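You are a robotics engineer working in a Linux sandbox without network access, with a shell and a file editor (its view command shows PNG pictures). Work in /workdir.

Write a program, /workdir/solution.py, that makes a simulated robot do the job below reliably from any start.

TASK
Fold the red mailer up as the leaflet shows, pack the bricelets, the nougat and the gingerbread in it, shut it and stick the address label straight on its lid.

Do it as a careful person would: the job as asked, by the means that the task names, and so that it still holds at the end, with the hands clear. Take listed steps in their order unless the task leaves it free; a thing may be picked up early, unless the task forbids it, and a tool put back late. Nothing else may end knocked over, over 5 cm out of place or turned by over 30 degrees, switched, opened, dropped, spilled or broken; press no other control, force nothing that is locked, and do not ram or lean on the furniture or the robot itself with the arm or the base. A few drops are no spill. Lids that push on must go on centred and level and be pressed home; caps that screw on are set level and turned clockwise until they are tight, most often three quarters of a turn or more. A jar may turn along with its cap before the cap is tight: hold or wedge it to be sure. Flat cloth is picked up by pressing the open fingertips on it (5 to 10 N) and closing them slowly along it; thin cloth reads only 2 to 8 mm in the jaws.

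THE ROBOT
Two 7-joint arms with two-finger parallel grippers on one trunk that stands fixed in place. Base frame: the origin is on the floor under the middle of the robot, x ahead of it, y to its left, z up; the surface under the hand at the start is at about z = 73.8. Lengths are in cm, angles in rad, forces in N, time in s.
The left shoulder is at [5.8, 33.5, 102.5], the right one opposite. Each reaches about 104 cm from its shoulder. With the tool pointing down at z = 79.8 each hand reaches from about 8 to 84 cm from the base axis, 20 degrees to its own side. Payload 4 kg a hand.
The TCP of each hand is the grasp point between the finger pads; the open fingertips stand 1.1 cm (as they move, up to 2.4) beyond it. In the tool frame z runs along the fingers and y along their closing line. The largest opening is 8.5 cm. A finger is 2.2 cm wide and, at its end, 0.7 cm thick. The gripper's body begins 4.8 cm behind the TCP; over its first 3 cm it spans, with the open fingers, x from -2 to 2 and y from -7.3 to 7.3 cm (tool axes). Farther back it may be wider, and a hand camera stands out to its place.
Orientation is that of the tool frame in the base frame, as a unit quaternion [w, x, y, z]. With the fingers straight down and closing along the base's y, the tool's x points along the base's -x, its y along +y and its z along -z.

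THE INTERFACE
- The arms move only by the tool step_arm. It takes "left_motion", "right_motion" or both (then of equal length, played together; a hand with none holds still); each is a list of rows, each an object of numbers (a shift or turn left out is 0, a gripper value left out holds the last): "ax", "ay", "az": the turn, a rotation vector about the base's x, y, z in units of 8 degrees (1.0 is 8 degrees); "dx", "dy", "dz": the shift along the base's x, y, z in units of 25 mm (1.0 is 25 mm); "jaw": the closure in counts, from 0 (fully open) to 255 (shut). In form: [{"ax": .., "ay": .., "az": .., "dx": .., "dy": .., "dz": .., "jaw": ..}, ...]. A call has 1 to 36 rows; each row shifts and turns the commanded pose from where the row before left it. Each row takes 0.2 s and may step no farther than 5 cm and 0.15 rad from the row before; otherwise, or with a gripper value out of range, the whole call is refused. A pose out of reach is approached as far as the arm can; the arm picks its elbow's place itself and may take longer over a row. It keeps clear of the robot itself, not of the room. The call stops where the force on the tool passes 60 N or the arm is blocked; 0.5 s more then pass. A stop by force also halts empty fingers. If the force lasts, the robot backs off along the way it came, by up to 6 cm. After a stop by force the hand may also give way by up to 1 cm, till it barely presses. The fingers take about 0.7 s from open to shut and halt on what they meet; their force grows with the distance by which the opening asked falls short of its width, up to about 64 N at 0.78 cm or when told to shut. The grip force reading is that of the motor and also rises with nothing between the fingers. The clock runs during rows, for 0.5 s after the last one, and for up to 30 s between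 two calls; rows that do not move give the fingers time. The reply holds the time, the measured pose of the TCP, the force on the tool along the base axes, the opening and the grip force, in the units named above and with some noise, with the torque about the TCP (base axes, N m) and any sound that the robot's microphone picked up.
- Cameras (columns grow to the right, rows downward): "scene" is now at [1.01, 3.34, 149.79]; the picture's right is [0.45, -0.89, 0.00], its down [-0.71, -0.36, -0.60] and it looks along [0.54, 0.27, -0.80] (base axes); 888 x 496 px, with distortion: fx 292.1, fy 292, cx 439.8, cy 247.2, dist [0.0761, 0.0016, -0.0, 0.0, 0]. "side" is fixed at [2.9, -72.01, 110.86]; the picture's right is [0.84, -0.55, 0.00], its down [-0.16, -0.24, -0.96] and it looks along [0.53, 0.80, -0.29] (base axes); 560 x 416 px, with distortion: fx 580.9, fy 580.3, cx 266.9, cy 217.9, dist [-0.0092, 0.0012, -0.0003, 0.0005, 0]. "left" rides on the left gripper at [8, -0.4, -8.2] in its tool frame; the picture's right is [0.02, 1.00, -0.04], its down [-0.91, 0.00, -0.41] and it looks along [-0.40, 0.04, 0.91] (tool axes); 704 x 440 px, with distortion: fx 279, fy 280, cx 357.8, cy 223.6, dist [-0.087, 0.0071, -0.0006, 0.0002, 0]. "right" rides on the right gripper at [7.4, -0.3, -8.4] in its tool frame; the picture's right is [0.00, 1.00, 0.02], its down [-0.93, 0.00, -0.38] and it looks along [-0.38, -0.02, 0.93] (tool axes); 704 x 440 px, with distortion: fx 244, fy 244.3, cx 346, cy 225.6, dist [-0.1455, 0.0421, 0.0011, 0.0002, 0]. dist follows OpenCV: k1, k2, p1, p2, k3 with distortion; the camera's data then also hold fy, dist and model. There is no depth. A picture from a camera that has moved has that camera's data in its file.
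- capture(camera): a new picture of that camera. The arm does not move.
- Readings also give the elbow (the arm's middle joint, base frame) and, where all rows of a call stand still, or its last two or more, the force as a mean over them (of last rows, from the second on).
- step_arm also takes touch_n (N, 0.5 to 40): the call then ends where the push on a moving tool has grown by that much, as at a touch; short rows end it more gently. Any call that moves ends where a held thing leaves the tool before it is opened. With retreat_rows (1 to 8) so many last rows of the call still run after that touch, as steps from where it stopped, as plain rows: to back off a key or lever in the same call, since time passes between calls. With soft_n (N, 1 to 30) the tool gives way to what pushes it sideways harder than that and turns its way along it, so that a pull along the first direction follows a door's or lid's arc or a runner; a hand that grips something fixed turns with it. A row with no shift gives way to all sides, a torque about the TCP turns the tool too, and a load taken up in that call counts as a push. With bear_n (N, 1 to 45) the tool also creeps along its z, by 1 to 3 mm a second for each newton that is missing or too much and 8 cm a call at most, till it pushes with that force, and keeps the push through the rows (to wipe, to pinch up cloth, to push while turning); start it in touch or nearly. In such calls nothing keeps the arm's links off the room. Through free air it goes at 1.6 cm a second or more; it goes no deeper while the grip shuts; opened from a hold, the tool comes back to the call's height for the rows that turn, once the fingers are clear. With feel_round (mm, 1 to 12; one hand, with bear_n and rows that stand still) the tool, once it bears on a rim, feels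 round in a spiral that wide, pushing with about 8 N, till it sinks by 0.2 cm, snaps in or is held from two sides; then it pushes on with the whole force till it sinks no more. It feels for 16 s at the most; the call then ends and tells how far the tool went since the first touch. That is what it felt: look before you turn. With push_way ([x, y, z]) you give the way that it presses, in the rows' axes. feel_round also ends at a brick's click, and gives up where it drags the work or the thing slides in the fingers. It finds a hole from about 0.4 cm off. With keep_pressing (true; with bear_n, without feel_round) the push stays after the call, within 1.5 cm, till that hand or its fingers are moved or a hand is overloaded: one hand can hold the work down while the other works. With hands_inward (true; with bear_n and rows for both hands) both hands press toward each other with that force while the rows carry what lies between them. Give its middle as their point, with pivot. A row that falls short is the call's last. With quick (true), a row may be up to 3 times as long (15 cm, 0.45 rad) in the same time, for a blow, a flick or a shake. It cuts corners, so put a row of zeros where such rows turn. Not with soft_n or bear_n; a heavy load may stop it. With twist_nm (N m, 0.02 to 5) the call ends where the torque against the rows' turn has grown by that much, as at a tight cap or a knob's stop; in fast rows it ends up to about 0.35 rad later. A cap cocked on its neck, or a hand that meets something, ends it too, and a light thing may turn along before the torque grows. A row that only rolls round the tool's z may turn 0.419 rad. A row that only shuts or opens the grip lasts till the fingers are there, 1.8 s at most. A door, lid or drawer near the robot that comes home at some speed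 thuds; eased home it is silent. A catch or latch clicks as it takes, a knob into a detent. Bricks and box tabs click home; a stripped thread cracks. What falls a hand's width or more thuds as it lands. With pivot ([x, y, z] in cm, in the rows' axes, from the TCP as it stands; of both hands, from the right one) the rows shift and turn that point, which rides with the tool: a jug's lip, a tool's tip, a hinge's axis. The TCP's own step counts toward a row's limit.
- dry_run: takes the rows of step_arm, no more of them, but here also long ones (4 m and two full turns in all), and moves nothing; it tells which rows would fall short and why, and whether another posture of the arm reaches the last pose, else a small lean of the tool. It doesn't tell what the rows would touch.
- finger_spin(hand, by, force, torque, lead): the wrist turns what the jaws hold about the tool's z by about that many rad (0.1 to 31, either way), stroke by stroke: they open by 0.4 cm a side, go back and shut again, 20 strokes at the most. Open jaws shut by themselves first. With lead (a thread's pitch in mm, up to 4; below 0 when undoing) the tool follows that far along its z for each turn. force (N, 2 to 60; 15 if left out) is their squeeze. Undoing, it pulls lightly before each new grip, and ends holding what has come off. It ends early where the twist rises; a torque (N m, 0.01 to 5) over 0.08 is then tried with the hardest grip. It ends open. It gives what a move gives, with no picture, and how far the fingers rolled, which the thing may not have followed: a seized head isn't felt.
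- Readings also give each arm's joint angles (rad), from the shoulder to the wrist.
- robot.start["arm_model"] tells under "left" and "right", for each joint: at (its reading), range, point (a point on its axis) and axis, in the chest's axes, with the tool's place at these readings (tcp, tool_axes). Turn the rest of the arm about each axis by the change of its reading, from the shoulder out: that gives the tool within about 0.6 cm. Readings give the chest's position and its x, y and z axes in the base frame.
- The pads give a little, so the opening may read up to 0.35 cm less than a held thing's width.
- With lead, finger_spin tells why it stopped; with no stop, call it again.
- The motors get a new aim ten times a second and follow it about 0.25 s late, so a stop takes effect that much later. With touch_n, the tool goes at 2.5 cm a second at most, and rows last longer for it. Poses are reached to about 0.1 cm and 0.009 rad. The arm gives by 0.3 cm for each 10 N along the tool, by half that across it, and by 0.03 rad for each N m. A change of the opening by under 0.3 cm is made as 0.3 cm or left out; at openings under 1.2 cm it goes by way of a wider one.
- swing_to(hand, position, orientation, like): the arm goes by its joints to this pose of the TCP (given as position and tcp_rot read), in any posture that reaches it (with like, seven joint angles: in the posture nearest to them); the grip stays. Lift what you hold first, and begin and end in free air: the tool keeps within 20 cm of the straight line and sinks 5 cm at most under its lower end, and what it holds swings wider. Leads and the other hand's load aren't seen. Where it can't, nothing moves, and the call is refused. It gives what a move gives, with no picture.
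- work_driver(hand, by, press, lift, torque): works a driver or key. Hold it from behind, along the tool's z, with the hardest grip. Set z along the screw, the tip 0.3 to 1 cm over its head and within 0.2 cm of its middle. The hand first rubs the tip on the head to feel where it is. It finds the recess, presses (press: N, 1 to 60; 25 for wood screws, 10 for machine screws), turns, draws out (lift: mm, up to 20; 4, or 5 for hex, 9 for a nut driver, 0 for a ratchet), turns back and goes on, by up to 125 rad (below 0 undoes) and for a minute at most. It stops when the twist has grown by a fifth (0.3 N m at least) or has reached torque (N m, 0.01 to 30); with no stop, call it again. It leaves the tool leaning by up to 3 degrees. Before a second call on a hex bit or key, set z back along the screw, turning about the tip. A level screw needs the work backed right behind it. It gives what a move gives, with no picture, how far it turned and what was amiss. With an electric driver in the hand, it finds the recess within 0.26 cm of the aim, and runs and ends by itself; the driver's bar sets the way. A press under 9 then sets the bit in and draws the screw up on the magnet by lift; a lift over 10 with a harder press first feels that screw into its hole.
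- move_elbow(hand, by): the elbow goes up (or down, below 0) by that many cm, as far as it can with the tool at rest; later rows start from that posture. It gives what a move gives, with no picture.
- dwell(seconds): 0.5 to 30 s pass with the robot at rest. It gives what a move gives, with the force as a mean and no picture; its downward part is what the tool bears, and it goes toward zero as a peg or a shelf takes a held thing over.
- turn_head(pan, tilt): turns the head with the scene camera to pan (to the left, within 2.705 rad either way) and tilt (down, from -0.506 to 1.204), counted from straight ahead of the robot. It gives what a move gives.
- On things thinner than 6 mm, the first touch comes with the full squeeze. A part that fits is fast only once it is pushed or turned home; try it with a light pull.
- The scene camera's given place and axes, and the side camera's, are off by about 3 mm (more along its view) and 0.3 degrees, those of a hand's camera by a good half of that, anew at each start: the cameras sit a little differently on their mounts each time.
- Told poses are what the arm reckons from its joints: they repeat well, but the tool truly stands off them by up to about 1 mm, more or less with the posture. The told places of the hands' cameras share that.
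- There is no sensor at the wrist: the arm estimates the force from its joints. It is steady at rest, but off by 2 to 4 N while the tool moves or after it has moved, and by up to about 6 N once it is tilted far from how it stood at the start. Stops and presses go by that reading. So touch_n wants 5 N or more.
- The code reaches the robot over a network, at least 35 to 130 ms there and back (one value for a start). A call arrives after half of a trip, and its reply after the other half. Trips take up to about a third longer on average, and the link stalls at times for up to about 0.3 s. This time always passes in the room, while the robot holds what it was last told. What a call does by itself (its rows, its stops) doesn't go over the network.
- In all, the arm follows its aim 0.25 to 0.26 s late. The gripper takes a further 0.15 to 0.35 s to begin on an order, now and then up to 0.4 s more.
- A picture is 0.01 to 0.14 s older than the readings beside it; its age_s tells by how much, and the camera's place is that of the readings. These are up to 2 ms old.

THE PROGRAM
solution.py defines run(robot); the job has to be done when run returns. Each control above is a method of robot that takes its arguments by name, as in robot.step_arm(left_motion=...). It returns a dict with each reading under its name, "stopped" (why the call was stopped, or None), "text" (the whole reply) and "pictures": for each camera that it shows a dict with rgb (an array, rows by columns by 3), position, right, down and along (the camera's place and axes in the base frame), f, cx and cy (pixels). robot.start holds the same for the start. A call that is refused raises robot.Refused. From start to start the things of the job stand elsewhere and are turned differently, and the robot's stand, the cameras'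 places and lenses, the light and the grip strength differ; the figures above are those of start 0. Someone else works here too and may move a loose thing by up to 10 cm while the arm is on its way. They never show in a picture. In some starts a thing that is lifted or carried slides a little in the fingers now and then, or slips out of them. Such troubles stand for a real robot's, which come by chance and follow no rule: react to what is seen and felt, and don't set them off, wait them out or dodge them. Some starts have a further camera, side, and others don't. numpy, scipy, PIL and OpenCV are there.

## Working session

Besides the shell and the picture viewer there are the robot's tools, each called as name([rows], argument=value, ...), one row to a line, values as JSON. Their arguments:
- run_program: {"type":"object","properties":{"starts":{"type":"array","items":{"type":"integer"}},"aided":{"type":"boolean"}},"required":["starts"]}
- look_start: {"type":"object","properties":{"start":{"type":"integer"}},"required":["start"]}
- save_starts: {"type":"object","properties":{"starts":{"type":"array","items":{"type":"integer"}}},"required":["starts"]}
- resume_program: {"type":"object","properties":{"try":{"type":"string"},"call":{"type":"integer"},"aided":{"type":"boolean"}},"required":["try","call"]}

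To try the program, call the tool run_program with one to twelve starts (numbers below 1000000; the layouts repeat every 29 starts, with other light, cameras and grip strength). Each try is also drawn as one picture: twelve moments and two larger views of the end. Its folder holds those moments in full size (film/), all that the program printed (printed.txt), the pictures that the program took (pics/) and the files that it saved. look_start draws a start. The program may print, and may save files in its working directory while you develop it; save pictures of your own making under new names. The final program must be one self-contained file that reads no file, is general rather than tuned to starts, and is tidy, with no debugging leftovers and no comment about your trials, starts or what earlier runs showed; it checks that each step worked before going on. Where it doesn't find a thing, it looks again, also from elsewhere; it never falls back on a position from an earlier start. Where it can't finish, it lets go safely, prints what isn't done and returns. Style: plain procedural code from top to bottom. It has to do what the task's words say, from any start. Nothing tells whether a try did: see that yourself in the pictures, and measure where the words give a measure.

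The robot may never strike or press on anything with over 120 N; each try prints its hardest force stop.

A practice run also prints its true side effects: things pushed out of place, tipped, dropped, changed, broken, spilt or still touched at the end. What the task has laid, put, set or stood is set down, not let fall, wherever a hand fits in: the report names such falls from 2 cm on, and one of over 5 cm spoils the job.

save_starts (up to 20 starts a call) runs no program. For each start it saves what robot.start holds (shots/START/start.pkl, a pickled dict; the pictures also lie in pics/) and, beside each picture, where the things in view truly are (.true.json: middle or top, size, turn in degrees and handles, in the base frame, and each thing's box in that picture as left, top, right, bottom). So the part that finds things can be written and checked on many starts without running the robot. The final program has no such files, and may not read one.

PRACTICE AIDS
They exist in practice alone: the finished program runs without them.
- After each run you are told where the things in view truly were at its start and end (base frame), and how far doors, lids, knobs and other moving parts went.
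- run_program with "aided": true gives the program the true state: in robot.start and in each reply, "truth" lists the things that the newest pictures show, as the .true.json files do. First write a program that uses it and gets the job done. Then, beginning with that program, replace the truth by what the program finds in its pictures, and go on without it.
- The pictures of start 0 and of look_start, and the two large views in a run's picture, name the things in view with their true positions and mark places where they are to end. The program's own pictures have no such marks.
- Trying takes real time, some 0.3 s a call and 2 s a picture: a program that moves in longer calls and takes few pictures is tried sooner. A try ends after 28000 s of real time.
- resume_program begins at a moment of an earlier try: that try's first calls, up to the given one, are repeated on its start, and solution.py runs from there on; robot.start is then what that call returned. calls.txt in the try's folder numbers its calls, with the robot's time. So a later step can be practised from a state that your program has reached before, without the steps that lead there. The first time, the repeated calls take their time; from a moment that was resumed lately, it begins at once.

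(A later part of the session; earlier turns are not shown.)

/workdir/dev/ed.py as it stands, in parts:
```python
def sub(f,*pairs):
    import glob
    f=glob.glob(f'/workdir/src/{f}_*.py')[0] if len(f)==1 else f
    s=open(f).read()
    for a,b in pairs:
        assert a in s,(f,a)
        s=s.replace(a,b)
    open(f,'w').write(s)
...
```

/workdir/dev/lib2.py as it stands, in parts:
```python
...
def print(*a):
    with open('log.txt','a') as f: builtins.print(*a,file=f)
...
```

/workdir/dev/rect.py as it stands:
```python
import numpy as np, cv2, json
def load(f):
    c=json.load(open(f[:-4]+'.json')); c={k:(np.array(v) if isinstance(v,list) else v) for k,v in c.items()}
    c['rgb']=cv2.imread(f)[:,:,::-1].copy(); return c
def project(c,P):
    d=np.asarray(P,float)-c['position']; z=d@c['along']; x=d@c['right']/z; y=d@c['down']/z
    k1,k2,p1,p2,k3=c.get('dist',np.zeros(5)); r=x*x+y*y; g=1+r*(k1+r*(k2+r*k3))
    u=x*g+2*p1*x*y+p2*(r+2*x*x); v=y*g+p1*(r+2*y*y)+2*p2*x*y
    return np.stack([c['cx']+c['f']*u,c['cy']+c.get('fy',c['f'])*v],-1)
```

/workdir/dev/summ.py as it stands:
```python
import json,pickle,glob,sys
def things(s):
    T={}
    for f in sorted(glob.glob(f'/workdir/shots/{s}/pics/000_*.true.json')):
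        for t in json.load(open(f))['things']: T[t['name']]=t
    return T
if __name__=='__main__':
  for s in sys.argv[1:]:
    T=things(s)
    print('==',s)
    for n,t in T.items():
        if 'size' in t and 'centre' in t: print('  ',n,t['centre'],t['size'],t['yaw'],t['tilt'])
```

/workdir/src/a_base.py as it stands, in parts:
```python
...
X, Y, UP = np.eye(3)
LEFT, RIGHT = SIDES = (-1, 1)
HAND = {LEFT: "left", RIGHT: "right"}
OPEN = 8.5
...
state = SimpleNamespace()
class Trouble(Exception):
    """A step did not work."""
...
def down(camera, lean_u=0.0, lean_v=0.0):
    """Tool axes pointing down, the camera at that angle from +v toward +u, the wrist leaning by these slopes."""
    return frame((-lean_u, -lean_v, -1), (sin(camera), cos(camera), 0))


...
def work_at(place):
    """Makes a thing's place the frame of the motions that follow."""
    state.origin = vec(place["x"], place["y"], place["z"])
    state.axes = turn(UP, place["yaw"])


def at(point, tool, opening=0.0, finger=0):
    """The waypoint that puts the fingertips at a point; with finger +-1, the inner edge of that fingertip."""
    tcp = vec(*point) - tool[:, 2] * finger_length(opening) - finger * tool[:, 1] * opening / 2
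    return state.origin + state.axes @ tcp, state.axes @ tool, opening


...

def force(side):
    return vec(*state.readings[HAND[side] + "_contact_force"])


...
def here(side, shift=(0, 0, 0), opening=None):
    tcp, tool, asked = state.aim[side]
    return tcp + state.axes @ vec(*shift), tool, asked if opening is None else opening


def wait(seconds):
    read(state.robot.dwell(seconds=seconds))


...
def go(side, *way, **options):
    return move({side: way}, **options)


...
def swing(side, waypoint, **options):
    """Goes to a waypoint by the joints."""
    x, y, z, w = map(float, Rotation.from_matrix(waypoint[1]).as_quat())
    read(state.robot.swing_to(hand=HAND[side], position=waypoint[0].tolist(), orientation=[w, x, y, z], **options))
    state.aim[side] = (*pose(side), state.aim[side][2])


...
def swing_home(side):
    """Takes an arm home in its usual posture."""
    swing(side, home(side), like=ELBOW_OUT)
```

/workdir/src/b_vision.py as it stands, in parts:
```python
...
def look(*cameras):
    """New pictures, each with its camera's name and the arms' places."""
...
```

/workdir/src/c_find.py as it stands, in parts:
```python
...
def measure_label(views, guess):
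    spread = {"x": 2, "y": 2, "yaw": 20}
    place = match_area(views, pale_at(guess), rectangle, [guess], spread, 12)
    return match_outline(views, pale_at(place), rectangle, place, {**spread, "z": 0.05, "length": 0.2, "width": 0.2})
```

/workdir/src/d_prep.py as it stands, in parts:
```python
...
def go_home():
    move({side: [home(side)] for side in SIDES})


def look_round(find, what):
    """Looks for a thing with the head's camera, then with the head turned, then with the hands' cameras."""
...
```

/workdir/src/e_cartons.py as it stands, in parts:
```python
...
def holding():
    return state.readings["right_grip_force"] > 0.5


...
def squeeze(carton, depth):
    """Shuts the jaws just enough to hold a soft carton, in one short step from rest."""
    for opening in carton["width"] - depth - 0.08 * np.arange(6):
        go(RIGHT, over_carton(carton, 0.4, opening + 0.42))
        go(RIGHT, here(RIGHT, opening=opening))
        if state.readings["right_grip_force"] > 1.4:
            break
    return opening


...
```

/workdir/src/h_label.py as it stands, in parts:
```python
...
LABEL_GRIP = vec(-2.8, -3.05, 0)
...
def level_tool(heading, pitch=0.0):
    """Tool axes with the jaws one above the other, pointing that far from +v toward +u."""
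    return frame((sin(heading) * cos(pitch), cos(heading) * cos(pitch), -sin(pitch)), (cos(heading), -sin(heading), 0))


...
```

View /workdir/runs/050_start2/film.png

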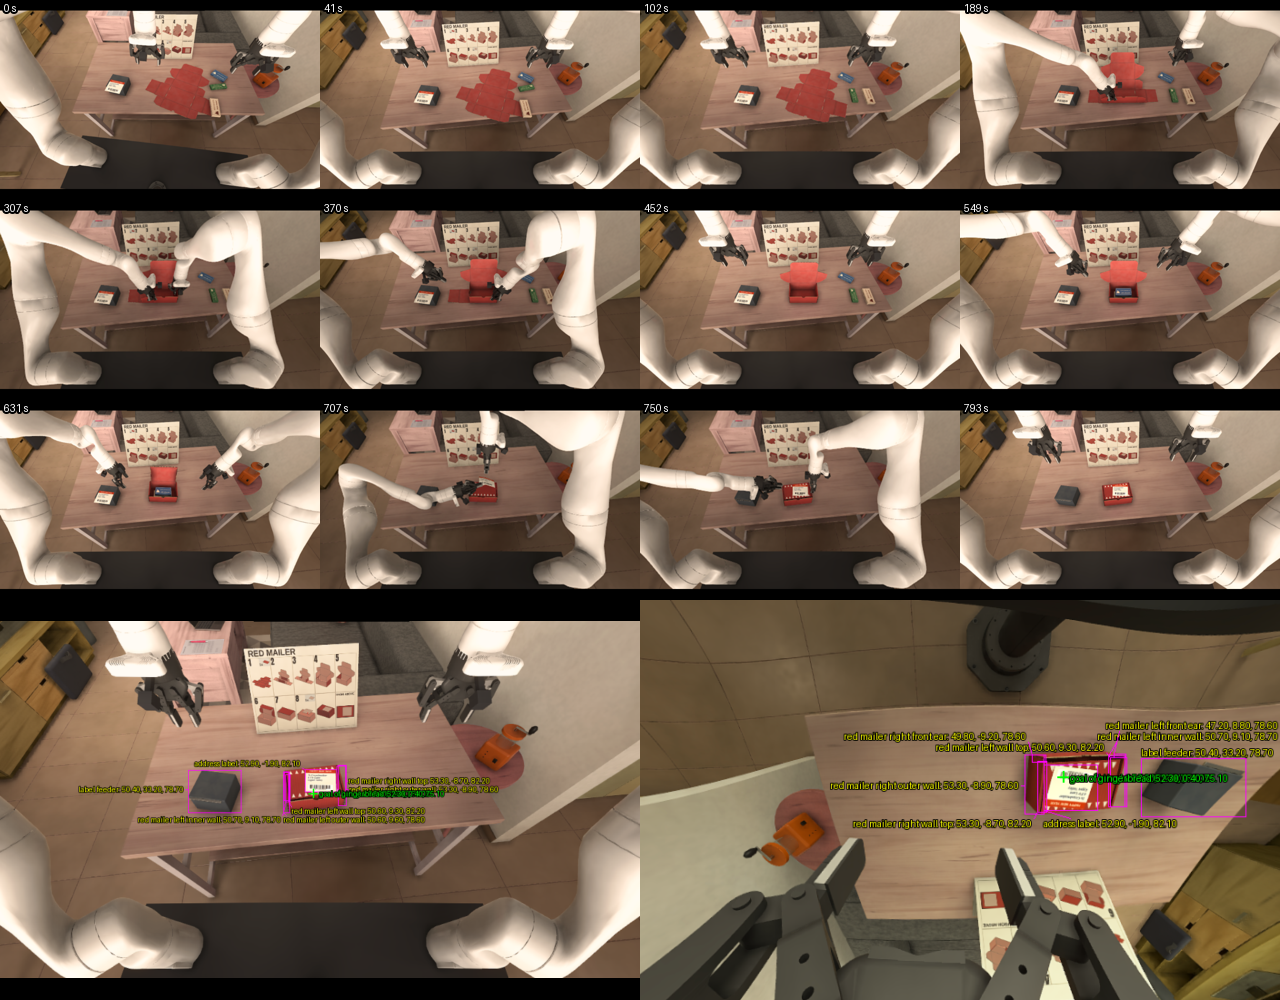

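```bash
cd /workdir && W=175 dev/lg 050 2 14 | head -14; cat src/h_label.py; sed -n '390,402p' runs/050_start2/calls.txt | cut -c1-150
```

```text
STEP 14 lay_label () call 391 t 710.6  
#392 lay_label:1407 L(-1.0 -2.5 6.4) g0.16/90.6 F(1 -2 1) R(7.9 2.9 12.9) g8.35/0.1 F(-1 -2 1) | (-1.9 0.3 -7.2) -3 fw=84 lfe=90 liw=98 llw=97 low=90 lwt=81 lid=91 rlw=98 rwt=
#393 lay_label:1408 L(-2.4 -3.0 1.7) g0.16/89.5 F(1 0 4) | (-2.0 0.2 -7.2) -2 bw=91 fw=84 lbe=90 lfe=90 liw=98 llw=97 low=90 lwt=82 lid=91 tf=89
#394 lay_label:1409 R(1.5 1.3 2.8) g3.47/0.0 F(-1 0 1) | (-1.9 0.2 -7.2) -1 fw=84 lfe=90 liw=98 llw=97 lwt=82 lid=91 riw=96 rlw=95 rwt=84 tf=89
#395 lay_label:1410 R(1.4 1.5 -0.0) g3.52/0.5 F(-1 0 7) | (-1.9 0.1 -7.2) 3 bw=90 fw=84 lwt=82 lid=92 rbe=90 riw=94 rlw=89 row=90 rwt=86 tf=87
#396 lay_label:1411 L(-2.3 -3.1 1.7) g0.13/88.9 F(5 -2 2) R(1.5 1.5 -0.1) g3.47/0.9 F(0 -1 7) | (-1.9 -0.5 -7.2) 8 bw=84 fw=84 lwt=83 lid=98 rbe=90 riw=94 rlw=89 row=90 rwt=85
#397 lay_label:1412 L(-2.3 -3.1 2.2) g1.47/0.0 F(5 -3 1) | (-2.0 -0.5 -7.2) 9 bw=84 fw=84 lwt=83 lid=98 rbe=90 riw=95 rlw=89 row=90 rwt=85 tf=81
#398 lay_label:1413 L(-5.9 -4.5 2.1) g1.47/0.0 F(9 0 0) | (-5.7 -1.8 -7.2) 9 fw=84 lwt=83 lid=97 rbe=90 rfe=90 riw=94 rlw=89 row=90 rwt=85 tf=82
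#399 lay_label:1414 L(-15.2 -3.5 7.2) g1.47/0.0 F(1 -2 2) | (-6.1 -1.8 -7.1) 8 bw=86 llw=96 lwt=83 lid=96 rbe=90 rfe=90 riw=94 rlw=89 row=90 rwt=86
#400 lay_label:1418 R(0.0 1.0 -0.1) g4.40/0.9 F(0 0 10) | (-6.1 -1.8 -7.2) 7 bw=86 lwt=83 lid=96 rbe=90 rfe=90 riw=94 rlw=89 row=90 rwt=86 tf=83
#401 lay_label:1418 R(-2.1 1.0 -0.0) g4.40/0.8 F(1 0 7) | (-6.1 -1.8 -7.2) 7 bw=86 lwt=83 lid=96 rbe=90 rfe=90 riw=94 rlw=89 row=90 rwt=86 tf=83
#402 lay_label:1418 R(-4.0 1.0 -0.1) g4.40/1.0 F(2 -1 9) | (-6.1 -1.8 -7.2) 7 bw=85 lwt=83 lid=97 rbe=90 rfe=90 riw=94 rlw=89 row=90 rwt=86 tf=82
#403 lay_label:1418 R(2.0 0.9 0.0) g4.40/0.6 F(0 -2 9) | (-6.1 -1.8 -7.2) 7 bw=85 llw=96 lwt=83 lid=97 rbe=90 rfe=90 riw=91 rlw=89 row=90 rwt=88
!TEXT heard: click, click
# ---------------------------------------------------------------- the label

LABEL_SPOT = vec(2, -BAND / 2, 7.35)
LABEL_GRIP = vec(-2.8, -3.05, 0)
HOVER = 9.5


def level_tool(heading, pitch=0.0):
    """Tool axes with the jaws one above the other, pointing that far from +v toward +u."""
    return frame((sin(heading) * cos(pitch), cos(heading) * cos(pitch), -sin(pitch)), (cos(heading), -sin(heading), 0))


def peel_label():
    """Pinches the label's overhanging corner and peels it off the feeder."""
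    swing_home(LEFT)
    state.label = look_round(spot_label, "label")
    work_at({**state.label, "yaw": -90})
    go(LEFT, at((0, 3, 9), down(180), OPEN))
    seen = measure_label(look(LEFT), state.label)
    if seen["fit"] > 0.6:
        state.label = seen
    go(LEFT, at((-8, -6, 12), down(180), 2))
    work_at(state.label)
    for state.heading in sorted(span(50, 90, 2), key=lambda heading: abs(heading - 70)):
        tool = level_tool(state.heading)
        if leeway(LEFT, at(LABEL_GRIP - 2.5 * tool[:, 2], tool)) > 7:
            break
    swing(LEFT, at(LABEL_GRIP - 6 * tool[:, 2] + 8 * UP, tool, 2))
    go(LEFT, at(LABEL_GRIP - 5 * tool[:, 2], tool, 2))
    go(LEFT, at(LABEL_GRIP, tool, 2), step=1)
    go(LEFT, at(LABEL_GRIP, tool))
    shifts = (0, 0.1, 1), (0.3, 0.5, 2.5), (0.8, 1, 4), (1.5, 2, 6), (1.5, 2, 9)
    go(LEFT, *[at(LABEL_GRIP + shift, tool) for shift in shifts], step=0.6)


def laying(ahead, height, pitch):
    """The left hand with the label over its place."""
    return at(LABEL_GRIP + ahead * level_tool(state.heading)[:, 2] + height * UP, level_tool(state.heading, pitch))


def label_spot(height=0.0):
    return shifted(state.box, LABEL_SPOT + height * UP, length=state.label["length"], width=state.label["width"])


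def take_label():
    """Brings the label over the lid and squares it there by sight."""
    go_home()
    swing_home(RIGHT)
    locate()
    for _ in range(3):
        peel_label()
        aim, goal = label_spot(), label_spot(HOVER - 0.8)
        work_at(aim)
        move({LEFT: [laying(0, HOVER, -4)], RIGHT: [at((-1, 2, HOVER + 8), down(90), OPEN)]})
        for _ in range(3):
            go(LEFT, laying(0, HOVER, -4), step=1)
            wait(1)
            seen = measure_label(look("scene", RIGHT), goal)
            if seen["fit"] < 0.35:
                break
            aim.update({key: aim[key] + goal[key] - seen[key] for key in ("x", "y", "yaw")})
            work_at(aim)
            if abs(goal["yaw"] - seen["yaw"]) < 3 and apart(goal, seen) < 1:
                return
        move({LEFT: [laying(-8, HOVER, 0)], RIGHT: [home(RIGHT)]})
    raise Trouble("the label could not be brought over the lid")


def lay_label():
    """Lays the label down from its far end, pins it with the other hand, and presses it on all over."""
    tool = down(90)
    move({LEFT: [laying(2, 6.5, 11)], RIGHT: [at((8, 3, 13), tool, OPEN)]})
    go(LEFT, laying(2, 5, 11), laying(1, 3.3, 20), laying(0.3, 1.7, 29), step=0.4)
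    go(RIGHT, at((6, 3, 7), tool, 3.5), at((1.5, 1.3, 2.7), tool, 3.5))
    go(RIGHT, at((1.5, 1.3, -0.4), tool, 3.5), step=0.4)
    wait(1)
    go(LEFT, here(LEFT, (0, 0, 0.6), 1.5))
    go(LEFT, here(LEFT, -4 * level_tool(state.heading)[:, 2]), step=0.2)
    go(LEFT, here(LEFT, (-9, 1, 5)))
    for opening in (4.4, 7.2, 1.5):
        for u in (0, -2, -4, 2, 4):
            above, on = [at((u, BAND / 2, z), tool, opening) for z in (1.6, -0.4)]
            go(RIGHT, here(RIGHT, (0, 0, 2)), above, on, on, step=1)
    go(RIGHT, here(RIGHT, (0, 0, 3)), at((-2, 4, 15), tool, OPEN))
    locate()
    seen = measure_label(look("scene", RIGHT), label_spot())
    for side in SIDES:
        swing_home(side)
    if seen["fit"] < 0.5 or abs(seen["yaw"] - state.box["yaw"]) > 8:
        raise Trouble("the label does not lie straight on the lid")


390 710.7 s capture
391 710.7 s capture
392 712.0 s step_arm
393 715.1 s step_arm
394 716.5 s step_arm
395 718.7 s step_arm
396 720.2 s dwell
397 721.5 s step_arm
398 726.2 s step_arm
399 727.4 s step_arm
400 729.4 s step_arm
401 731.4 s step_arm
402 733.3 s step_arm
```

```bash
cd /workdir && W=110 dev/lg 050 2 13 'peel_label|take_label'; ls runs/050_start2/pics | tail -14; cat dev/h.py | head -40; for s in 6; do W=140 dev/lg 050 $s 14 | sed -n 2,9p; done
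```

```text
STEP 13 take_label () call 367 t 659.5  
#374 peel_label:1353 L(0.1 3.0 9.0) g8.51/0.0 F(1 0 0) | (37.3 7.7 -7.4) -2 lbe=90 lfe=90 liw=98 llw=97 low=90
#376 peel_label:1357 L(-8.0 -6.0 12.1) g1.95/0.0 F(1 0 1) | (37.3 7.7 -7.4) -2 fw=84 lid=91 rbe=90 rfe=90 riw=
#377 peel_label:1363 L(-8.4 -5.1 8.0) g1.95/0.1 F(2 -4 3) | (36.0 13.0 -7.4) 6 fw=84 lid=91 rbe=90 rfe=90 riw=
#378 peel_label:1364 L(-7.5 -4.8 0.0) g1.95/0.1 F(2 -5 2) | (36.0 13.0 -7.4) 6 fw=84 lid=91 rbe=90 rfe=90 riw=
#379 peel_label:1365 L(-2.8 -3.1 0.0) g1.95/0.1 F(2 -3 1) | (36.0 13.0 -7.4) 6 lfe=90 low=90 lwt=81 rbe=90 rfe
#380 peel_label:1366 L(-2.8 -3.1 -0.1) g0.03/89.5 F(4 -4 2) | (36.0 13.0 -7.4) 6 lfe=90 low=90 lwt=81 rbe=90 r
#381 peel_label:1368 L(-1.3 -1.1 9.0) g0.13/88.8 F(1 -4 1) | (36.0 13.0 -7.4) 6 lfe=90 low=90 lwt=81 rbe=90 rf
#382 take_label:1389 L(-3.8 -3.4 9.3) g0.16/89.7 F(0 -4 1) R(-0.4 1.9 17.7) g8.35/0.1 F(2 -1 1) | (-2.1 0.8 -7
#383 take_label:1389 L(-2.7 -3.2 9.3) g0.16/89.6 F(1 -4 3) R(-1.1 2.0 17.5) g8.35/0.0 F(0 -1 0) | (-2.1 0.8 -7
#384 take_label:1391 L(-2.8 -3.2 9.3) g0.16/89.3 F(1 -4 3) | (-2.1 0.8 -7.2) 0 fw=84 lbe=90 lfe=90 liw=98 llw=
#385 take_label:1392 L(-2.8 -3.2 9.3) g0.16/89.2 F(1 -4 3) R(-1.1 2.0 17.5) g8.35/0.1 F(0 -1 1) | (-2.1 0.8 -7
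#388 take_label:1391 L(-2.8 -3.2 9.3) g0.16/89.7 F(1 -5 2) | (-2.0 0.4 -7.2) -3 fw=84 lbe=90 lfe=90 liw=98 llw
#389 take_label:1392 L(-2.8 -3.2 9.3) g0.16/89.8 F(1 -5 2) R(-0.9 1.5 17.5) g8.35/0.0 F(0 -1 1) | (-2.0 0.4 -7
422_scene.json
422_scene.png
423_right.json
423_right.png
426_scene.json
426_scene.png
427_right.json
427_right.png
453_scene.json
453_scene.png
454_scene.json
454_scene.png
455_right.json
455_right.png
"""offline harness"""
import sys,glob,pickle,time,json; sys.path.insert(0,'/workdir/dev')
import numpy as np
np.set_printoptions(precision=2,suppress=True,linewidth=200)
for f in sorted(glob.glob('/workdir/src/[a-y]_*.py')): exec(compile(open(f).read(),f,'exec'),globals())
from summ import things
import rect
def startviews(s):
    d=pickle.load(open(f'/workdir/shots/{s}/start.pkl','rb')); state.readings=dict(d); state.mounts={}; state.table=73.8
    return {n:dict(p,name=n,rgb=np.asarray(p['rgb'],np.float32),spheres=robot_spheres()) for n,p in d['pictures'].items()}
def fileview(f):
    c=rect.load(f); return dict(c,name=f.split('_')[-1][:-4],rgb=c['rgb'].astype(np.float32),spheres=np.array([[0,0,-100,1.]]))
def draw(view,polys,scale=2,crop=True,col=(0,255,0),pad=30):
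    eye,ax=camera_pose(view,state.mounts); c=dict(view,position=eye,right=ax[:,0],down=ax[:,1],along=ax[:,2])
    im=cv2.resize(view['rgb'].astype(np.uint8),None,fx=scale,fy=scale,interpolation=cv2.INTER_CUBIC); Q=[]
    for p in polys:
        P=np.vstack([np.linspace(a,b,8) for a,b in zip(p,np.roll(p,-1,0))]); d=(P-eye)@ax; P=P[d[:,2]>0.45*np.linalg.norm(d,axis=1)]
        if len(P)<2: continue
        q=(rect.project(c,P)+0.5)*scale-0.5; Q.append(q)
        cv2.polylines(im,[(q*8).astype(np.int32)],False,col,1,cv2.LINE_AA,3)
    if crop and Q:
        Q=np.vstack(Q); a=np.maximum(Q.min(0)-pad*scale,0).astype(int); b=(Q.max(0)+pad*scale).astype(int); im=im[a[1]:b[1],a[0]:b[0]]
    return im
def sheet(ims,out,cols=3,w=600):
    ims=[cv2.resize(m,None,fx=w/max(m.shape[:2]),fy=w/max(m.shape[:2]),interpolation=cv2.INTER_AREA) for m in ims if m.size]
    h=max(m.shape[0] for m in ims); W=np.zeros((h*((len(ims)+cols-1)//cols),w*cols+2,3),np.uint8)
    for i,m in enumerate(ims): W[h*(i//cols):h*(i//cols)+m.shape[0],w*(i%cols):w*(i%cols)+m.shape[1]]=m
    cv2.imwrite(out,W[:,:,::-1])
def show(p): return ' '.join(f"{k if isinstance(k,str) else k[0]+str(k[1])}={v:.2f}" for k,v in p.items())
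#384 lay_label:1407 L(-0.9 -2.4 6.5) g0.03/66.9 F(-1 -1 -2) R(8.1 3.1 13.0) g8.47/0.0 F(-1 0 -1) | (-2.2 0.7 -7.3) -3 bw=91 fw=83 lfe=36 llw
#385 lay_label:1408 L(-2.5 -2.9 1.8) g0.03/67.0 F(-1 0 -1) | (-2.2 0.7 -7.3) -3 bw=91 fw=84 lfe=36 llw=41 lid=91 rfe=90 riw=97 rlw=97 rwt=82
#386 lay_label:1409 R(1.5 1.3 2.6) g3.57/0.0 F(0 0 0) | (-2.2 0.7 -7.3) -3 bw=91 fw=84 llw=41 lid=91 rbe=90 riw=97 rlw=97 row=90 rwt=82 tf=8
#387 lay_label:1410 R(1.5 1.3 0.3) g3.60/1.6 F(1 -3 10) | (-2.2 0.7 -7.3) -3 bw=91 fw=84 lid=91 rbe=90 rfe=90 riw=97 rlw=97 row=90 rwt=82 tf
#388 lay_label:1411 L(-2.6 -2.9 1.7) g0.03/67.2 F(-1 1 -4) R(1.5 1.3 0.3) g3.57/1.9 F(1 -3 10) | (-2.2 0.7 -7.3) -3 bw=91 fw=84 lid=91 rbe=9
#389 lay_label:1412 L(-2.5 -2.9 2.3) g1.48/0.1 F(-1 -1 -1) | (-2.2 0.7 -7.3) -3 bw=91 fw=84 lid=91 rbe=90 rfe=90 riw=97 rlw=97 row=90 rwt=82
#390 lay_label:1413 L(-6.2 -4.2 2.3) g1.48/0.1 F(-1 -1 -1) | (-2.2 0.7 -7.3) -3 bw=91 fw=84 lfe=36 lid=91 rbe=90 rfe=90 riw=97 rlw=97 row=90
#391 lay_label:1414 L(-15.2 -3.1 7.4) g1.48/0.0 F(-1 0 -2) | (-2.2 0.7 -7.3) -3 bw=91 fw=84 lid=91 rbe=90 rfe=90 riw=97 rlw=97 row=90 rwt=82
```

```bash
cd /workdir && cat > src/x_exp.py <<'EOF'

def take_label():
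    go_home()
    for g in (0.2, 0.1, 0.067, 0.034, 0.02, 0.01, 0.0):
        go(LEFT, here(LEFT, opening=2))
        go(LEFT, here(LEFT, opening=g))
        wait(1)
    go(LEFT, here(LEFT, opening=OPEN))
    swing_home(LEFT)
    state.label = look_round(spot_label, "label")
    work_at({**state.label, "yaw": -90})
    go(LEFT, at((0, 3, 9), down(180), OPEN))
    state.label = measure_label(look(LEFT), state.label)
    go(LEFT, at((-8, -6, 12), down(180), 2))
    work_at(state.label)
    tool = level_tool(70)
    swing(LEFT, at(LABEL_GRIP - 6 * tool[:, 2] + 8 * UP, tool, 2))
    go(LEFT, at(LABEL_GRIP - 5 * tool[:, 2], tool, 2))
    go(LEFT, at(LABEL_GRIP, tool, 2), step=1)
    for g in (0.2, 0.1, 0.067, 0.034, 0.02, 0.01, 0.0):
        go(LEFT, at(LABEL_GRIP, tool, g))
        wait(1)
        wait(2)
        look(LEFT)
        go(LEFT, at(LABEL_GRIP, tool, 1.3))
    raise Trouble("exp")

EOF
dev/mk 050_start2 13 13; python3 - <<'EOF'
import sys; sys.path.insert(0,'/workdir/dev')
import cv2
a=cv2.imread('/workdir/runs/050_start2/pics/427_right.png'); b=cv2.imread('/workdir/runs/050_start2/pics/455_right.png')
import numpy as np
cv2.imwrite('/tmp/a.png',np.hstack([cv2.resize(a[60:340,200:520],None,fx=2,fy=2),cv2.resize(b[60:340,200:520],None,fx=2,fy=2)]))
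EOF
```

```text
resume 050_start2 call 367
```

View /tmp/a.png

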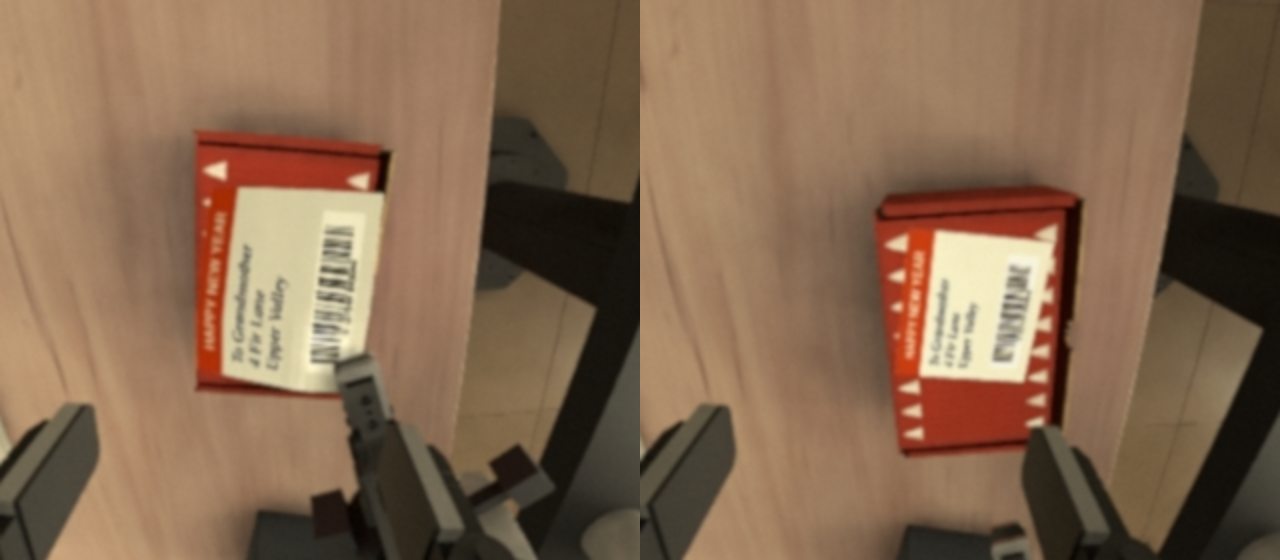

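resume_program(try="050_start2", call=367, aided=true)

```text
start 2: the program ran to its end; ended at 779 s after 71 calls; force stops 0; side effects: gp nougat broken; bricelets was let fall 3 cm into its place; picture: runs/052_start2/film.png
truly, at the start (base frame, cm): red mailer middle [49.1, -9.3, 75.0], turned -109.0 degrees; bricelets middle [42.6, -31.4, 76.0], turned 1.0 degrees; red mailer inside top [49.5, -9.4, 75.1], turned -109.0 degrees; nougat middle [59.8, -35.7, 75.7], turned 103.0 degrees; gingerbread middle [70.1, -37.6, 75.7], turned -128.0 degrees; address label middle [47.0, 33.5, 82.4], turned -98.0 degrees; red mailer right inner wall middle [42.4, -28.8, 75.0], turned to -0.1 degrees (shut 90.0, open 0.0); red mailer left front ear middle [44.1, 4.8, 75.0], turned to -0.0 degrees (shut 90.0, open 0.0); red mailer right wall top middle [43.7, -25.2, 75.0], turned to -0.1 degrees (shut 90.0, open 0.0); red mailer right outer wall middle [44.9, -21.6, 75.0], turned to 0.1 degrees (shut 90.0, open 0.0); red mailer left wall top middle [54.5, 6.6, 75.0], turned to -0.0 degrees (shut 90.0, open 0.0); red mailer left inner wall middle [55.7, 10.1, 75.0], turned to -0.0 degrees (shut 90.0, open 0.0); red mailer left outer wall middle [53.3, 2.9, 75.0], turned to 0.0 degrees (shut 90.0, open 0.0); red mailer right back ear middle [54.1, -23.4, 75.0], turned to 0.0 degrees (shut 90.0, open 0.0); red mailer right front ear middle [36.5, -17.4, 75.0], turned to 0.0 degrees (shut 90.0, open 0.0); red mailer front wall middle [40.2, -6.3, 75.0], turned to 0.0 degrees (shut 90.0, open 0.0)
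truly, at the end (base frame, cm): red mailer middle [54.0, -3.9, 75.0], turned -92.0 degrees; bricelets middle [53.9, -3.9, 76.0], turned 89.0 degrees; red mailer inside top [54.4, -3.9, 75.1], turned -92.0 degrees; nougat middle [53.0, -36.3, 75.7], turned -167.0 degrees; gingerbread middle [53.9, -4.1, 77.6], turned -92.0 degrees; address label middle [47.0, 33.5, 82.4], turned -98.0 degrees; label feeder middle [50.7, 33.0, 78.7], turned -98.0 degrees; red mailer right wall top middle [53.6, -13.0, 82.2], turned to 83.6 degrees (shut 90.0, open 0.0); red mailer right front ear middle [50.0, -12.8, 78.7], turned to 89.7 degrees (shut 90.0, open 0.0); red mailer right outer wall middle [53.6, -13.2, 78.6], turned to 89.7 degrees (shut 90.0, open 0.0); red mailer right lid wing middle [53.7, -12.0, 79.3], turned to 98.3 degrees (shut 90.0, open 0.0); red mailer right inner wall middle [53.7, -12.7, 78.7], turned to 95.8 degrees (shut 90.0, open 0.0); red mailer right back ear middle [56.8, -13.1, 78.4], turned to 89.5 degrees (shut 90.0, open 0.0); red mailer lid middle [54.0, -3.9, 82.0], turned to 91.0 degrees (shut 90.0, open 0.0); red mailer left wall top middle [54.4, 5.2, 82.3], turned to 81.1 degrees (shut 90.0, open 0.0); red mailer left front ear middle [50.8, 5.4, 78.7], turned to 89.5 degrees (shut 90.0, open 0.0)
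truly, parts that move: red mailer right inner wall turns from 90 (shut) to 0 (open) degrees: -0.1 at the start, -0.5 to 103.2 on the way, 95.8 at the end; red mailer left front ear turns from 90 (shut) to 0 (open) degrees: -0 at the start, -0 to 146.9 on the way, 89.5 at the end; red mailer right wall top turns from 90 (shut) to 0 (open) degrees: -0.1 at the start, -0.2 to 101.9 on the way, 83.6 at the end; red mailer right outer wall turns from 90 (shut) to 0 (open) degrees: 0.1 at the start, -0.5 to 90.3 on the way, 89.7 at the end; red mailer left wall top turns from 90 (shut) to 0 (open) degrees: -0 at the start, -0 to 100.6 on the way, 81.1 at the end; red mailer left inner wall turns from 90 (shut) to 0 (open) degrees: -0 at the start, -0 to 107.9 on the way, 98.3 at the end; red mailer left outer wall turns from 90 (shut) to 0 (open) degrees: 0 at the start, -3.4 to 90 on the way, 89.7 at the end; red mailer right back ear turns from 90 (shut) to 0 (open) degrees: 0 at the start, -49.5 to 154.5 on the way, 89.5 at the end
Stopped: exp. Not done: take the label, stick the label on.
```

```bash
cd /workdir && dev/lg 052 2 13 'take_label|!' | sed -E 's/ (R\(|\|).*//; s/#[0-9]+ take_label//' | awk '{printf "%s %s; ", $1, $5} END {print ""}'
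```

```text
STEP call; :1432 g1.95/0.2; :1433 g0.08/0.0; :1434 g0.13/0.1; :1432 g2.00/0.1; :1433 g0.00/78.0; :1434 g0.00/77.4; :1432 g2.00/0.3; :1433 g0.00/77.7; :1434 g0.00/78.3; :1432 g2.00/0.0; :1433 g0.00/77.2; :1434 g0.00/76.8; :1432 g2.00/0.1; :1433 g0.00/78.7; :1434 g0.00/77.7; :1432 g2.00/0.0; :1433 g0.00/77.6; :1434 g0.00/77.4; :1432 g2.00/0.2; :1433 g0.00/77.0; :1434 g0.00/76.1; :1435 g8.51/0.7; :1439 g8.51/0.0; :1441 g1.95/0.2; :1444 g1.95/0.1; :1445 g1.95/0.1; :1446 g1.95/0.1; :1448 g0.03/36.8; :1449 g0.03/37.0; :1450 g0.03/37.2; :1452 g1.28/0.0; :1448 g0.03/89.3; :1449 g0.03/89.9; :1450 g0.03/89.7; :1452 g1.28/0.1; :1448 g0.03/90.1; :1449 g0.03/89.3; :1450 g0.03/89.1; :1452 g1.31/0.1; :1448 g0.03/89.3; :1449 g0.03/89.8; :1450 g0.03/89.5; :1452 g1.28/0.1; :1448 g0.03/90.2; :1449 g0.03/89.5; :1450 g0.03/89.0; :1452 g1.28/0.0; :1448 g0.03/89.5; :1449 g0.03/90.0; :1450 g0.03/89.5; :1452 g1.28/0.2; :1448 g0.03/89.8; :1449 g0.03/89.5; :1450 g0.03/89.7; :1452 g1.28/0.0; 
```

```bash
cd /workdir && rm src/x_exp.py && cat dev/ed.py && python3 - <<'EOF'
import sys; sys.path.insert(0,'dev')
from ed import *
sub('a',('''def force(side):
''','''def grip_force(side):
    return state.readings[HAND[side] + "_grip_force"]


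def force(side):
'''))
sub('e',('state.readings["right_grip_force"] > 0.5','grip_force(RIGHT) > 0.5'),('state.readings["right_grip_force"] > 1.4','grip_force(RIGHT) > 1.4'))
sub('h',('''    go(LEFT, at(LABEL_GRIP, tool))
''','''    for state.pinch in (0.3, 0.25, 0.2, 0.15, 0.1, 0):
        go(LEFT, at(LABEL_GRIP, tool, state.pinch))
        if grip_force(LEFT) > 10:
            break
'''),('at(LABEL_GRIP + shift, tool) for','at(LABEL_GRIP + shift, tool, state.pinch) for'),
('''    return at(LABEL_GRIP + ahead * level_tool(state.heading)[:, 2] + height * UP, level_tool(state.heading, pitch))
''','''    point = LABEL_GRIP + ahead * level_tool(state.heading)[:, 2] + height * UP
    return at(point, level_tool(state.heading, pitch), state.pinch)
'''),('Pinches the label\'s overhanging corner and peels','Pinches the label\'s overhanging corner, no harder than needed, and peels'))
EOF
dev/mk 050_start2 13
```

```text
def sub(f,*pairs):
    import glob
    f=glob.glob(f'/workdir/src/{f}_*.py')[0] if len(f)==1 else f
    s=open(f).read()
    for a,b in pairs:
        assert a in s,(f,a)
        s=s.replace(a,b)
    open(f,'w').write(s)
def put(f,name,text):
    """replace the top-level function `name` by text"""
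    import glob,re
    f=glob.glob(f'/workdir/src/{f}_*.py')[0]; s=open(f).read()
    m=re.search(r'^def '+name+r'\(.*?(?=^[^\s)]|\Z)',s,re.M|re.S); assert m,name
    open(f,'w').write(s[:m.start()]+(text.strip('\n')+'\n\n\n' if text.strip() else '')+s[m.end():])
resume 050_start2 call 367
```

resume_program(try="050_start2", call=367, aided=true)

```text
start 2: the program ran to its end; ended at 792 s after 52 calls; force stops 0; side effects: gp nougat broken; bricelets was let fall 3 cm into its place; picture: runs/053_start2/film.png
truly, at the start (base frame, cm): red mailer middle [49.1, -9.3, 75.0], turned -109.0 degrees; bricelets middle [42.6, -31.4, 76.0], turned 1.0 degrees; red mailer inside top [49.5, -9.4, 75.1], turned -109.0 degrees; nougat middle [59.8, -35.7, 75.7], turned 103.0 degrees; gingerbread middle [70.1, -37.6, 75.7], turned -128.0 degrees; address label middle [47.0, 33.5, 82.4], turned -98.0 degrees; red mailer right inner wall middle [42.4, -28.8, 75.0], turned to -0.1 degrees (shut 90.0, open 0.0); red mailer left front ear middle [44.1, 4.8, 75.0], turned to -0.0 degrees (shut 90.0, open 0.0); red mailer right wall top middle [43.7, -25.2, 75.0], turned to -0.1 degrees (shut 90.0, open 0.0); red mailer right outer wall middle [44.9, -21.6, 75.0], turned to 0.1 degrees (shut 90.0, open 0.0); red mailer left wall top middle [54.5, 6.6, 75.0], turned to -0.0 degrees (shut 90.0, open 0.0); red mailer left inner wall middle [55.7, 10.1, 75.0], turned to -0.0 degrees (shut 90.0, open 0.0); red mailer left outer wall middle [53.3, 2.9, 75.0], turned to 0.0 degrees (shut 90.0, open 0.0); red mailer right back ear middle [54.1, -23.4, 75.0], turned to 0.0 degrees (shut 90.0, open 0.0); red mailer right front ear middle [36.5, -17.4,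 75.0], turned to 0.0 degrees (shut 90.0, open 0.0); red mailer front wall middle [40.2, -6.3, 75.0], turned to 0.0 degrees (shut 90.0, open 0.0)
truly, at the end (base frame, cm): nougat middle [53.0, -36.3, 75.7], turned -167.0 degrees; address label middle [54.3, -5.8, 82.1], turned -92.0 degrees; label feeder middle [50.7, 33.0, 78.7], turned -98.0 degrees; red mailer right wall top middle [53.6, -13.0, 82.2], turned to 83.6 degrees (shut 90.0, open 0.0); red mailer right front ear middle [50.0, -12.8, 78.7], turned to 89.9 degrees (shut 90.0, open 0.0); red mailer right outer wall middle [53.6, -13.2, 78.6], turned to 89.7 degrees (shut 90.0, open 0.0); red mailer right lid wing middle [53.7, -12.0, 79.3], turned to 98.2 degrees (shut 90.0, open 0.0); red mailer right inner wall middle [53.6, -12.7, 78.7], turned to 95.8 degrees (shut 90.0, open 0.0); red mailer left wall top middle [54.4, 5.2, 82.2], turned to 81.2 degrees (shut 90.0, open 0.0); red mailer lid middle [54.0, -3.9, 82.0], turned to 91.0 degrees (shut 90.0, open 0.0); red mailer left front ear middle [50.8, 5.4, 78.7], turned to 89.5 degrees (shut 90.0, open 0.0); red mailer left outer wall middle [54.4, 5.5, 78.6], turned to 89.7 degrees (shut 90.0, open 0.0); red mailer left inner wall middle [54.4, 5.0, 78.7], turned to 98.2 degrees (shut 90.0, open 0.0); red mailer tuck flap middle [48.3, -3.6, 78.5], turned to 88.6 degrees (shut 90.0, open 0.0); red mailer front wall middle [47.8, -3.6, 78.6], turned to 83.6 degrees (shut 90.0, open 0.0)
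truly, parts that move: red mailer right inner wall turns from 90 (shut) to 0 (open) degrees: -0.1 at the start, -0.1 to 95.8 on the way, 95.8 at the end; red mailer left front ear turns from 90 (shut) to 0 (open) degrees: -0 at the start, -0 to 89.5 on the way, 89.5 at the end; red mailer right wall top turns from 90 (shut) to 0 (open) degrees: -0.1 at the start, -0.1 to 83.6 on the way, 83.6 at the end; red mailer right outer wall turns from 90 (shut) to 0 (open) degrees: 0.1 at the start, 0.1 to 89.7 on the way, 89.7 at the end; red mailer left wall top turns from 90 (shut) to 0 (open) degrees: -0 at the start, -0 to 81.2 on the way, 81.2 at the end; red mailer left inner wall turns from 90 (shut) to 0 (open) degrees: -0 at the start, -0 to 98.3 on the way, 98.2 at the end; red mailer left outer wall turns from 90 (shut) to 0 (open) degrees: 0 at the start, 0 to 89.7 on the way, 89.7 at the end; red mailer right back ear turns from 90 (shut) to 0 (open) degrees: 0 at the start, 0 to 0 on the way, 0 at the end
The mailer is folded, packed, shut and labelled.
```

```bash
cd /workdir && W=90 dev/lg 053 2 13 'peel_label|take_label|!' | tail -12;  W=130 dev/lg 053 2 14 | sed -n '2,10p'
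```

```text
#377 peel_label:1367 L(-8.5 -5.1 8.0) g1.95/0.2 F(2 -3 2) 
#378 peel_label:1368 L(-7.4 -4.7 -0.1) g1.95/0.0 F(2 -3 2) 
#379 peel_label:1369 L(-2.7 -3.1 0.1) g1.95/0.0 F(1 -4 3) 
#380 peel_label:1371 L(-2.7 -3.1 0.1) g0.29/0.1 F(1 -4 2) 
#381 peel_label:1371 L(-2.7 -3.1 0.0) g0.29/0.1 F(1 -4 2) 
#382 peel_label:1371 L(-2.7 -3.1 0.1) g0.32/0.1 F(1 -4 2) 
#383 peel_label:1371 L(-2.8 -3.1 -0.0) g0.03/89.5 F(1 -3 2) 
#384 peel_label:1375 L(-1.3 -1.1 9.0) g0.03/89.4 F(1 -4 1) 
#385 take_label:1397 L(-3.7 -3.4 9.3) g0.03/89.4 F(0 -4 2) R(-0.5 1.8 17.7) g8.32/0.1 F(0 
#386 take_label:1397 L(-2.7 -3.3 9.3) g0.03/89.3 F(2 -5 2) R(-1.1 2.0 17.5) g8.32/0.1 F(-1
#387 take_label:1399 L(-2.7 -3.2 9.3) g0.03/89.8 F(2 -5 2) 
#388 take_label:1400 L(-2.7 -3.2 9.3) g0.03/88.9 F(2 -5 2) R(-1.1 2.0 17.5) g8.32/0.0 F(-1
#391 lay_label:1415 L(-0.9 -2.5 6.3) g0.03/89.9 F(3 -3 3) R(8.0 3.0 13.0) g8.32/0.0 F(-1 -1 1) | (-2.2 0.1 -7.2) -2 bw=91 fw=84 lf
#392 lay_label:1416 L(-2.5 -3.1 1.5) g0.03/89.6 F(1 -3 2) | (-2.2 0.1 -7.2) -2 bw=91 fw=84 lfe=90 liw=98 low=90 lwt=81 lid=91 rfe=
#393 lay_label:1417 R(1.5 1.3 2.7) g3.47/0.0 F(0 1 2) | (-2.2 0.1 -7.2) -2 bw=91 fw=84 lfe=90 liw=98 low=90 lwt=81 lid=91 rfe=90 r
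#394 lay_label:1418 R(1.4 1.4 0.2) g3.47/2.8 F(1 -4 13) | (-2.2 0.1 -7.2) -2 bw=91 fw=84 lfe=90 liw=98 low=90 lwt=81 lid=91 rfe=90
#395 lay_label:1419 L(-2.5 -3.0 1.5) g0.03/89.4 F(-1 0 -3) R(1.4 1.4 0.3) g3.47/2.1 F(1 -4 13) | (-2.2 0.1 -7.2) -2 bw=91 fw=84 lf
#396 lay_label:1420 L(-2.5 -3.1 2.1) g1.47/0.0 F(3 -2 1) | (-2.2 0.1 -7.2) -2 bw=91 fw=84 lfe=90 liw=98 low=90 lwt=81 lid=91 rfe=9
#397 lay_label:1421 L(-6.3 -4.6 2.1) g1.47/0.1 F(1 -2 2) | (-2.2 0.1 -7.2) -2 bw=91 fw=84 lfe=90 liw=98 low=90 lwt=81 lid=91 rfe=9
#398 lay_label:1422 L(-15.3 -3.5 7.1) g1.47/0.0 F(2 -3 1) | (-2.2 0.1 -7.2) -2 bw=91 fw=84 lfe=90 liw=98 low=90 lwt=81 lid=91 rfe=
#399 lay_label:1426 R(0.0 1.0 -0.1) g4.48/0.7 F(1 -1 8) | (-2.2 0.1 -7.2) -2 bw=91 fw=84 lfe=90 liw=98 low=90 lwt=81 lid=91 rfe=90
```

```bash
cd /workdir && for s in 2 5 6 7 8 9; do echo "-- $s"; grep -E 'squeeze|gauge|^=(bri|nou|gin)|pick:86[0-9]' runs/050_start$s/log.txt | python3 -c "
import sys,re
last=None;out=[]
for l in sys.stdin:
    if l[0]=='=':
        m=re.search(r'\[(.*)\]',l); last=l.split()[0]+' '+(m[1] if m else '')
    elif 'squeeze' in l:
        if last: print(); print(last,end=': '); last=None
        print(re.search(r'g\S+/\S+',l)[0],end=' ')
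print()
"; done; cat dev/lat.py | head -30
```

```text
-- 2

=bricelets 12.5, 5.2, 1.7: g5.52/0.1 g5.25/0.1 g5.52/0.0 g5.15/2.3 
=nougat 11.1, 3.9, 1.6: g4.03/0.0 g3.76/7.7 
=bricelets 12.5, 5.2, 1.7: g5.52/0.0 g5.25/0.0 g5.52/0.0 g5.15/2.8 
=nougat 11.1, 3.9, 1.6: g4.13/0.0 g3.76/9.6 
=gingerbread 10.8, 6.0, 1.5: g6.11/0.1 g5.89/9.9 
-- 5

=nougat 11.3, 3.9, 1.5: g4.15/0.0 g3.89/7.4 
=bricelets 12.5, 5.2, 1.7: g5.45/0.1 g5.16/8.6 
=nougat 11.3, 3.9, 1.5: g4.20/0.1 g3.89/5.4 
-- 6

=bricelets 12.5, 5.2, 1.7: g5.48/0.1 g5.16/10.5 
=bricelets 12.5, 5.2, 1.7: g5.48/0.1 g5.19/5.0 
=nougat 11.0, 3.8, 1.6: g4.12/0.0 g3.80/8.8 
=gingerbread 10.2, 5.6, 1.6: g5.89/0.2 g5.60/13.5 
-- 7

=gingerbread 9.9, 5.4, 1.5: g5.63/0.0 g5.35/11.1 
=bricelets 12.5, 5.2, 1.7: g5.49/0.1 g5.14/7.6 
=nougat 11.3, 3.9, 1.5: g4.20/0.1 g3.88/4.1 
-- 8

=bricelets 12.5, 5.2, 1.7: g5.47/0.2 g5.17/8.0 
=nougat 11.4, 4.0, 1.5: g4.22/0.1 g3.84/24.9 
=nougat 11.4, 4.0, 1.5: g4.22/0.1 g3.72/0.1 g4.10/0.1 g3.72/0.1 g3.99/0.0 g3.61/0.0 g3.91/0.0 g3.53/0.1 g3.80/0.1 g3.46/1.5 
-- 9

=gingerbread 9.2, 5.1, 1.6: g5.25/0.1 g5.00/8.4 
=bricelets 12.5, 5.2, 1.7: g5.44/0.0 g5.14/5.6 
=nougat 12.0, 4.2, 1.7: g4.40/0.1 g4.07/4.4 
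=gingerbread 9.2, 5.1, 1.6: g5.29/0.0 g4.96/22.1 
=gingerbread 9.2, 5.1, 1.6: g5.14/0.0 g4.88/0.0 g5.14/0.0 g4.77/0.1 g5.07/0.1 g4.66/0.2 g4.96/0.0 g4.59/1.0 g4.88/0.0 g4.55/3.9 
import sys,glob,collections
R=[]
for f in sorted(glob.glob(f'/workdir/runs/{sys.argv[1]}_*/log.txt')):
    s=f.split('start')[1].split('/')[0]
    for l in open(f):
        if l.startswith('EXP'):
            p=l.split(); a,g0,g,F,t,c=map(float,p[-6:]); R.append(([s]+p[1:-6],F-70*(g-a)>7 or c>0,l.strip()[4:],g-a))
print(len(R),sum(r[1] for r in R))
for i in range(len(R[0][0])):
    C=collections.defaultdict(lambda:[0,0])
    for k,e,*_ in R: C[k[i]][0]+=e; C[k[i]][1]+=1
    print({k:f'{a}/{b}' for k,(a,b) in sorted(C.items())})
for r in [r for r in R if r[1]][:int(sys.argv[2])]: print(r[0][0],r[2])
```

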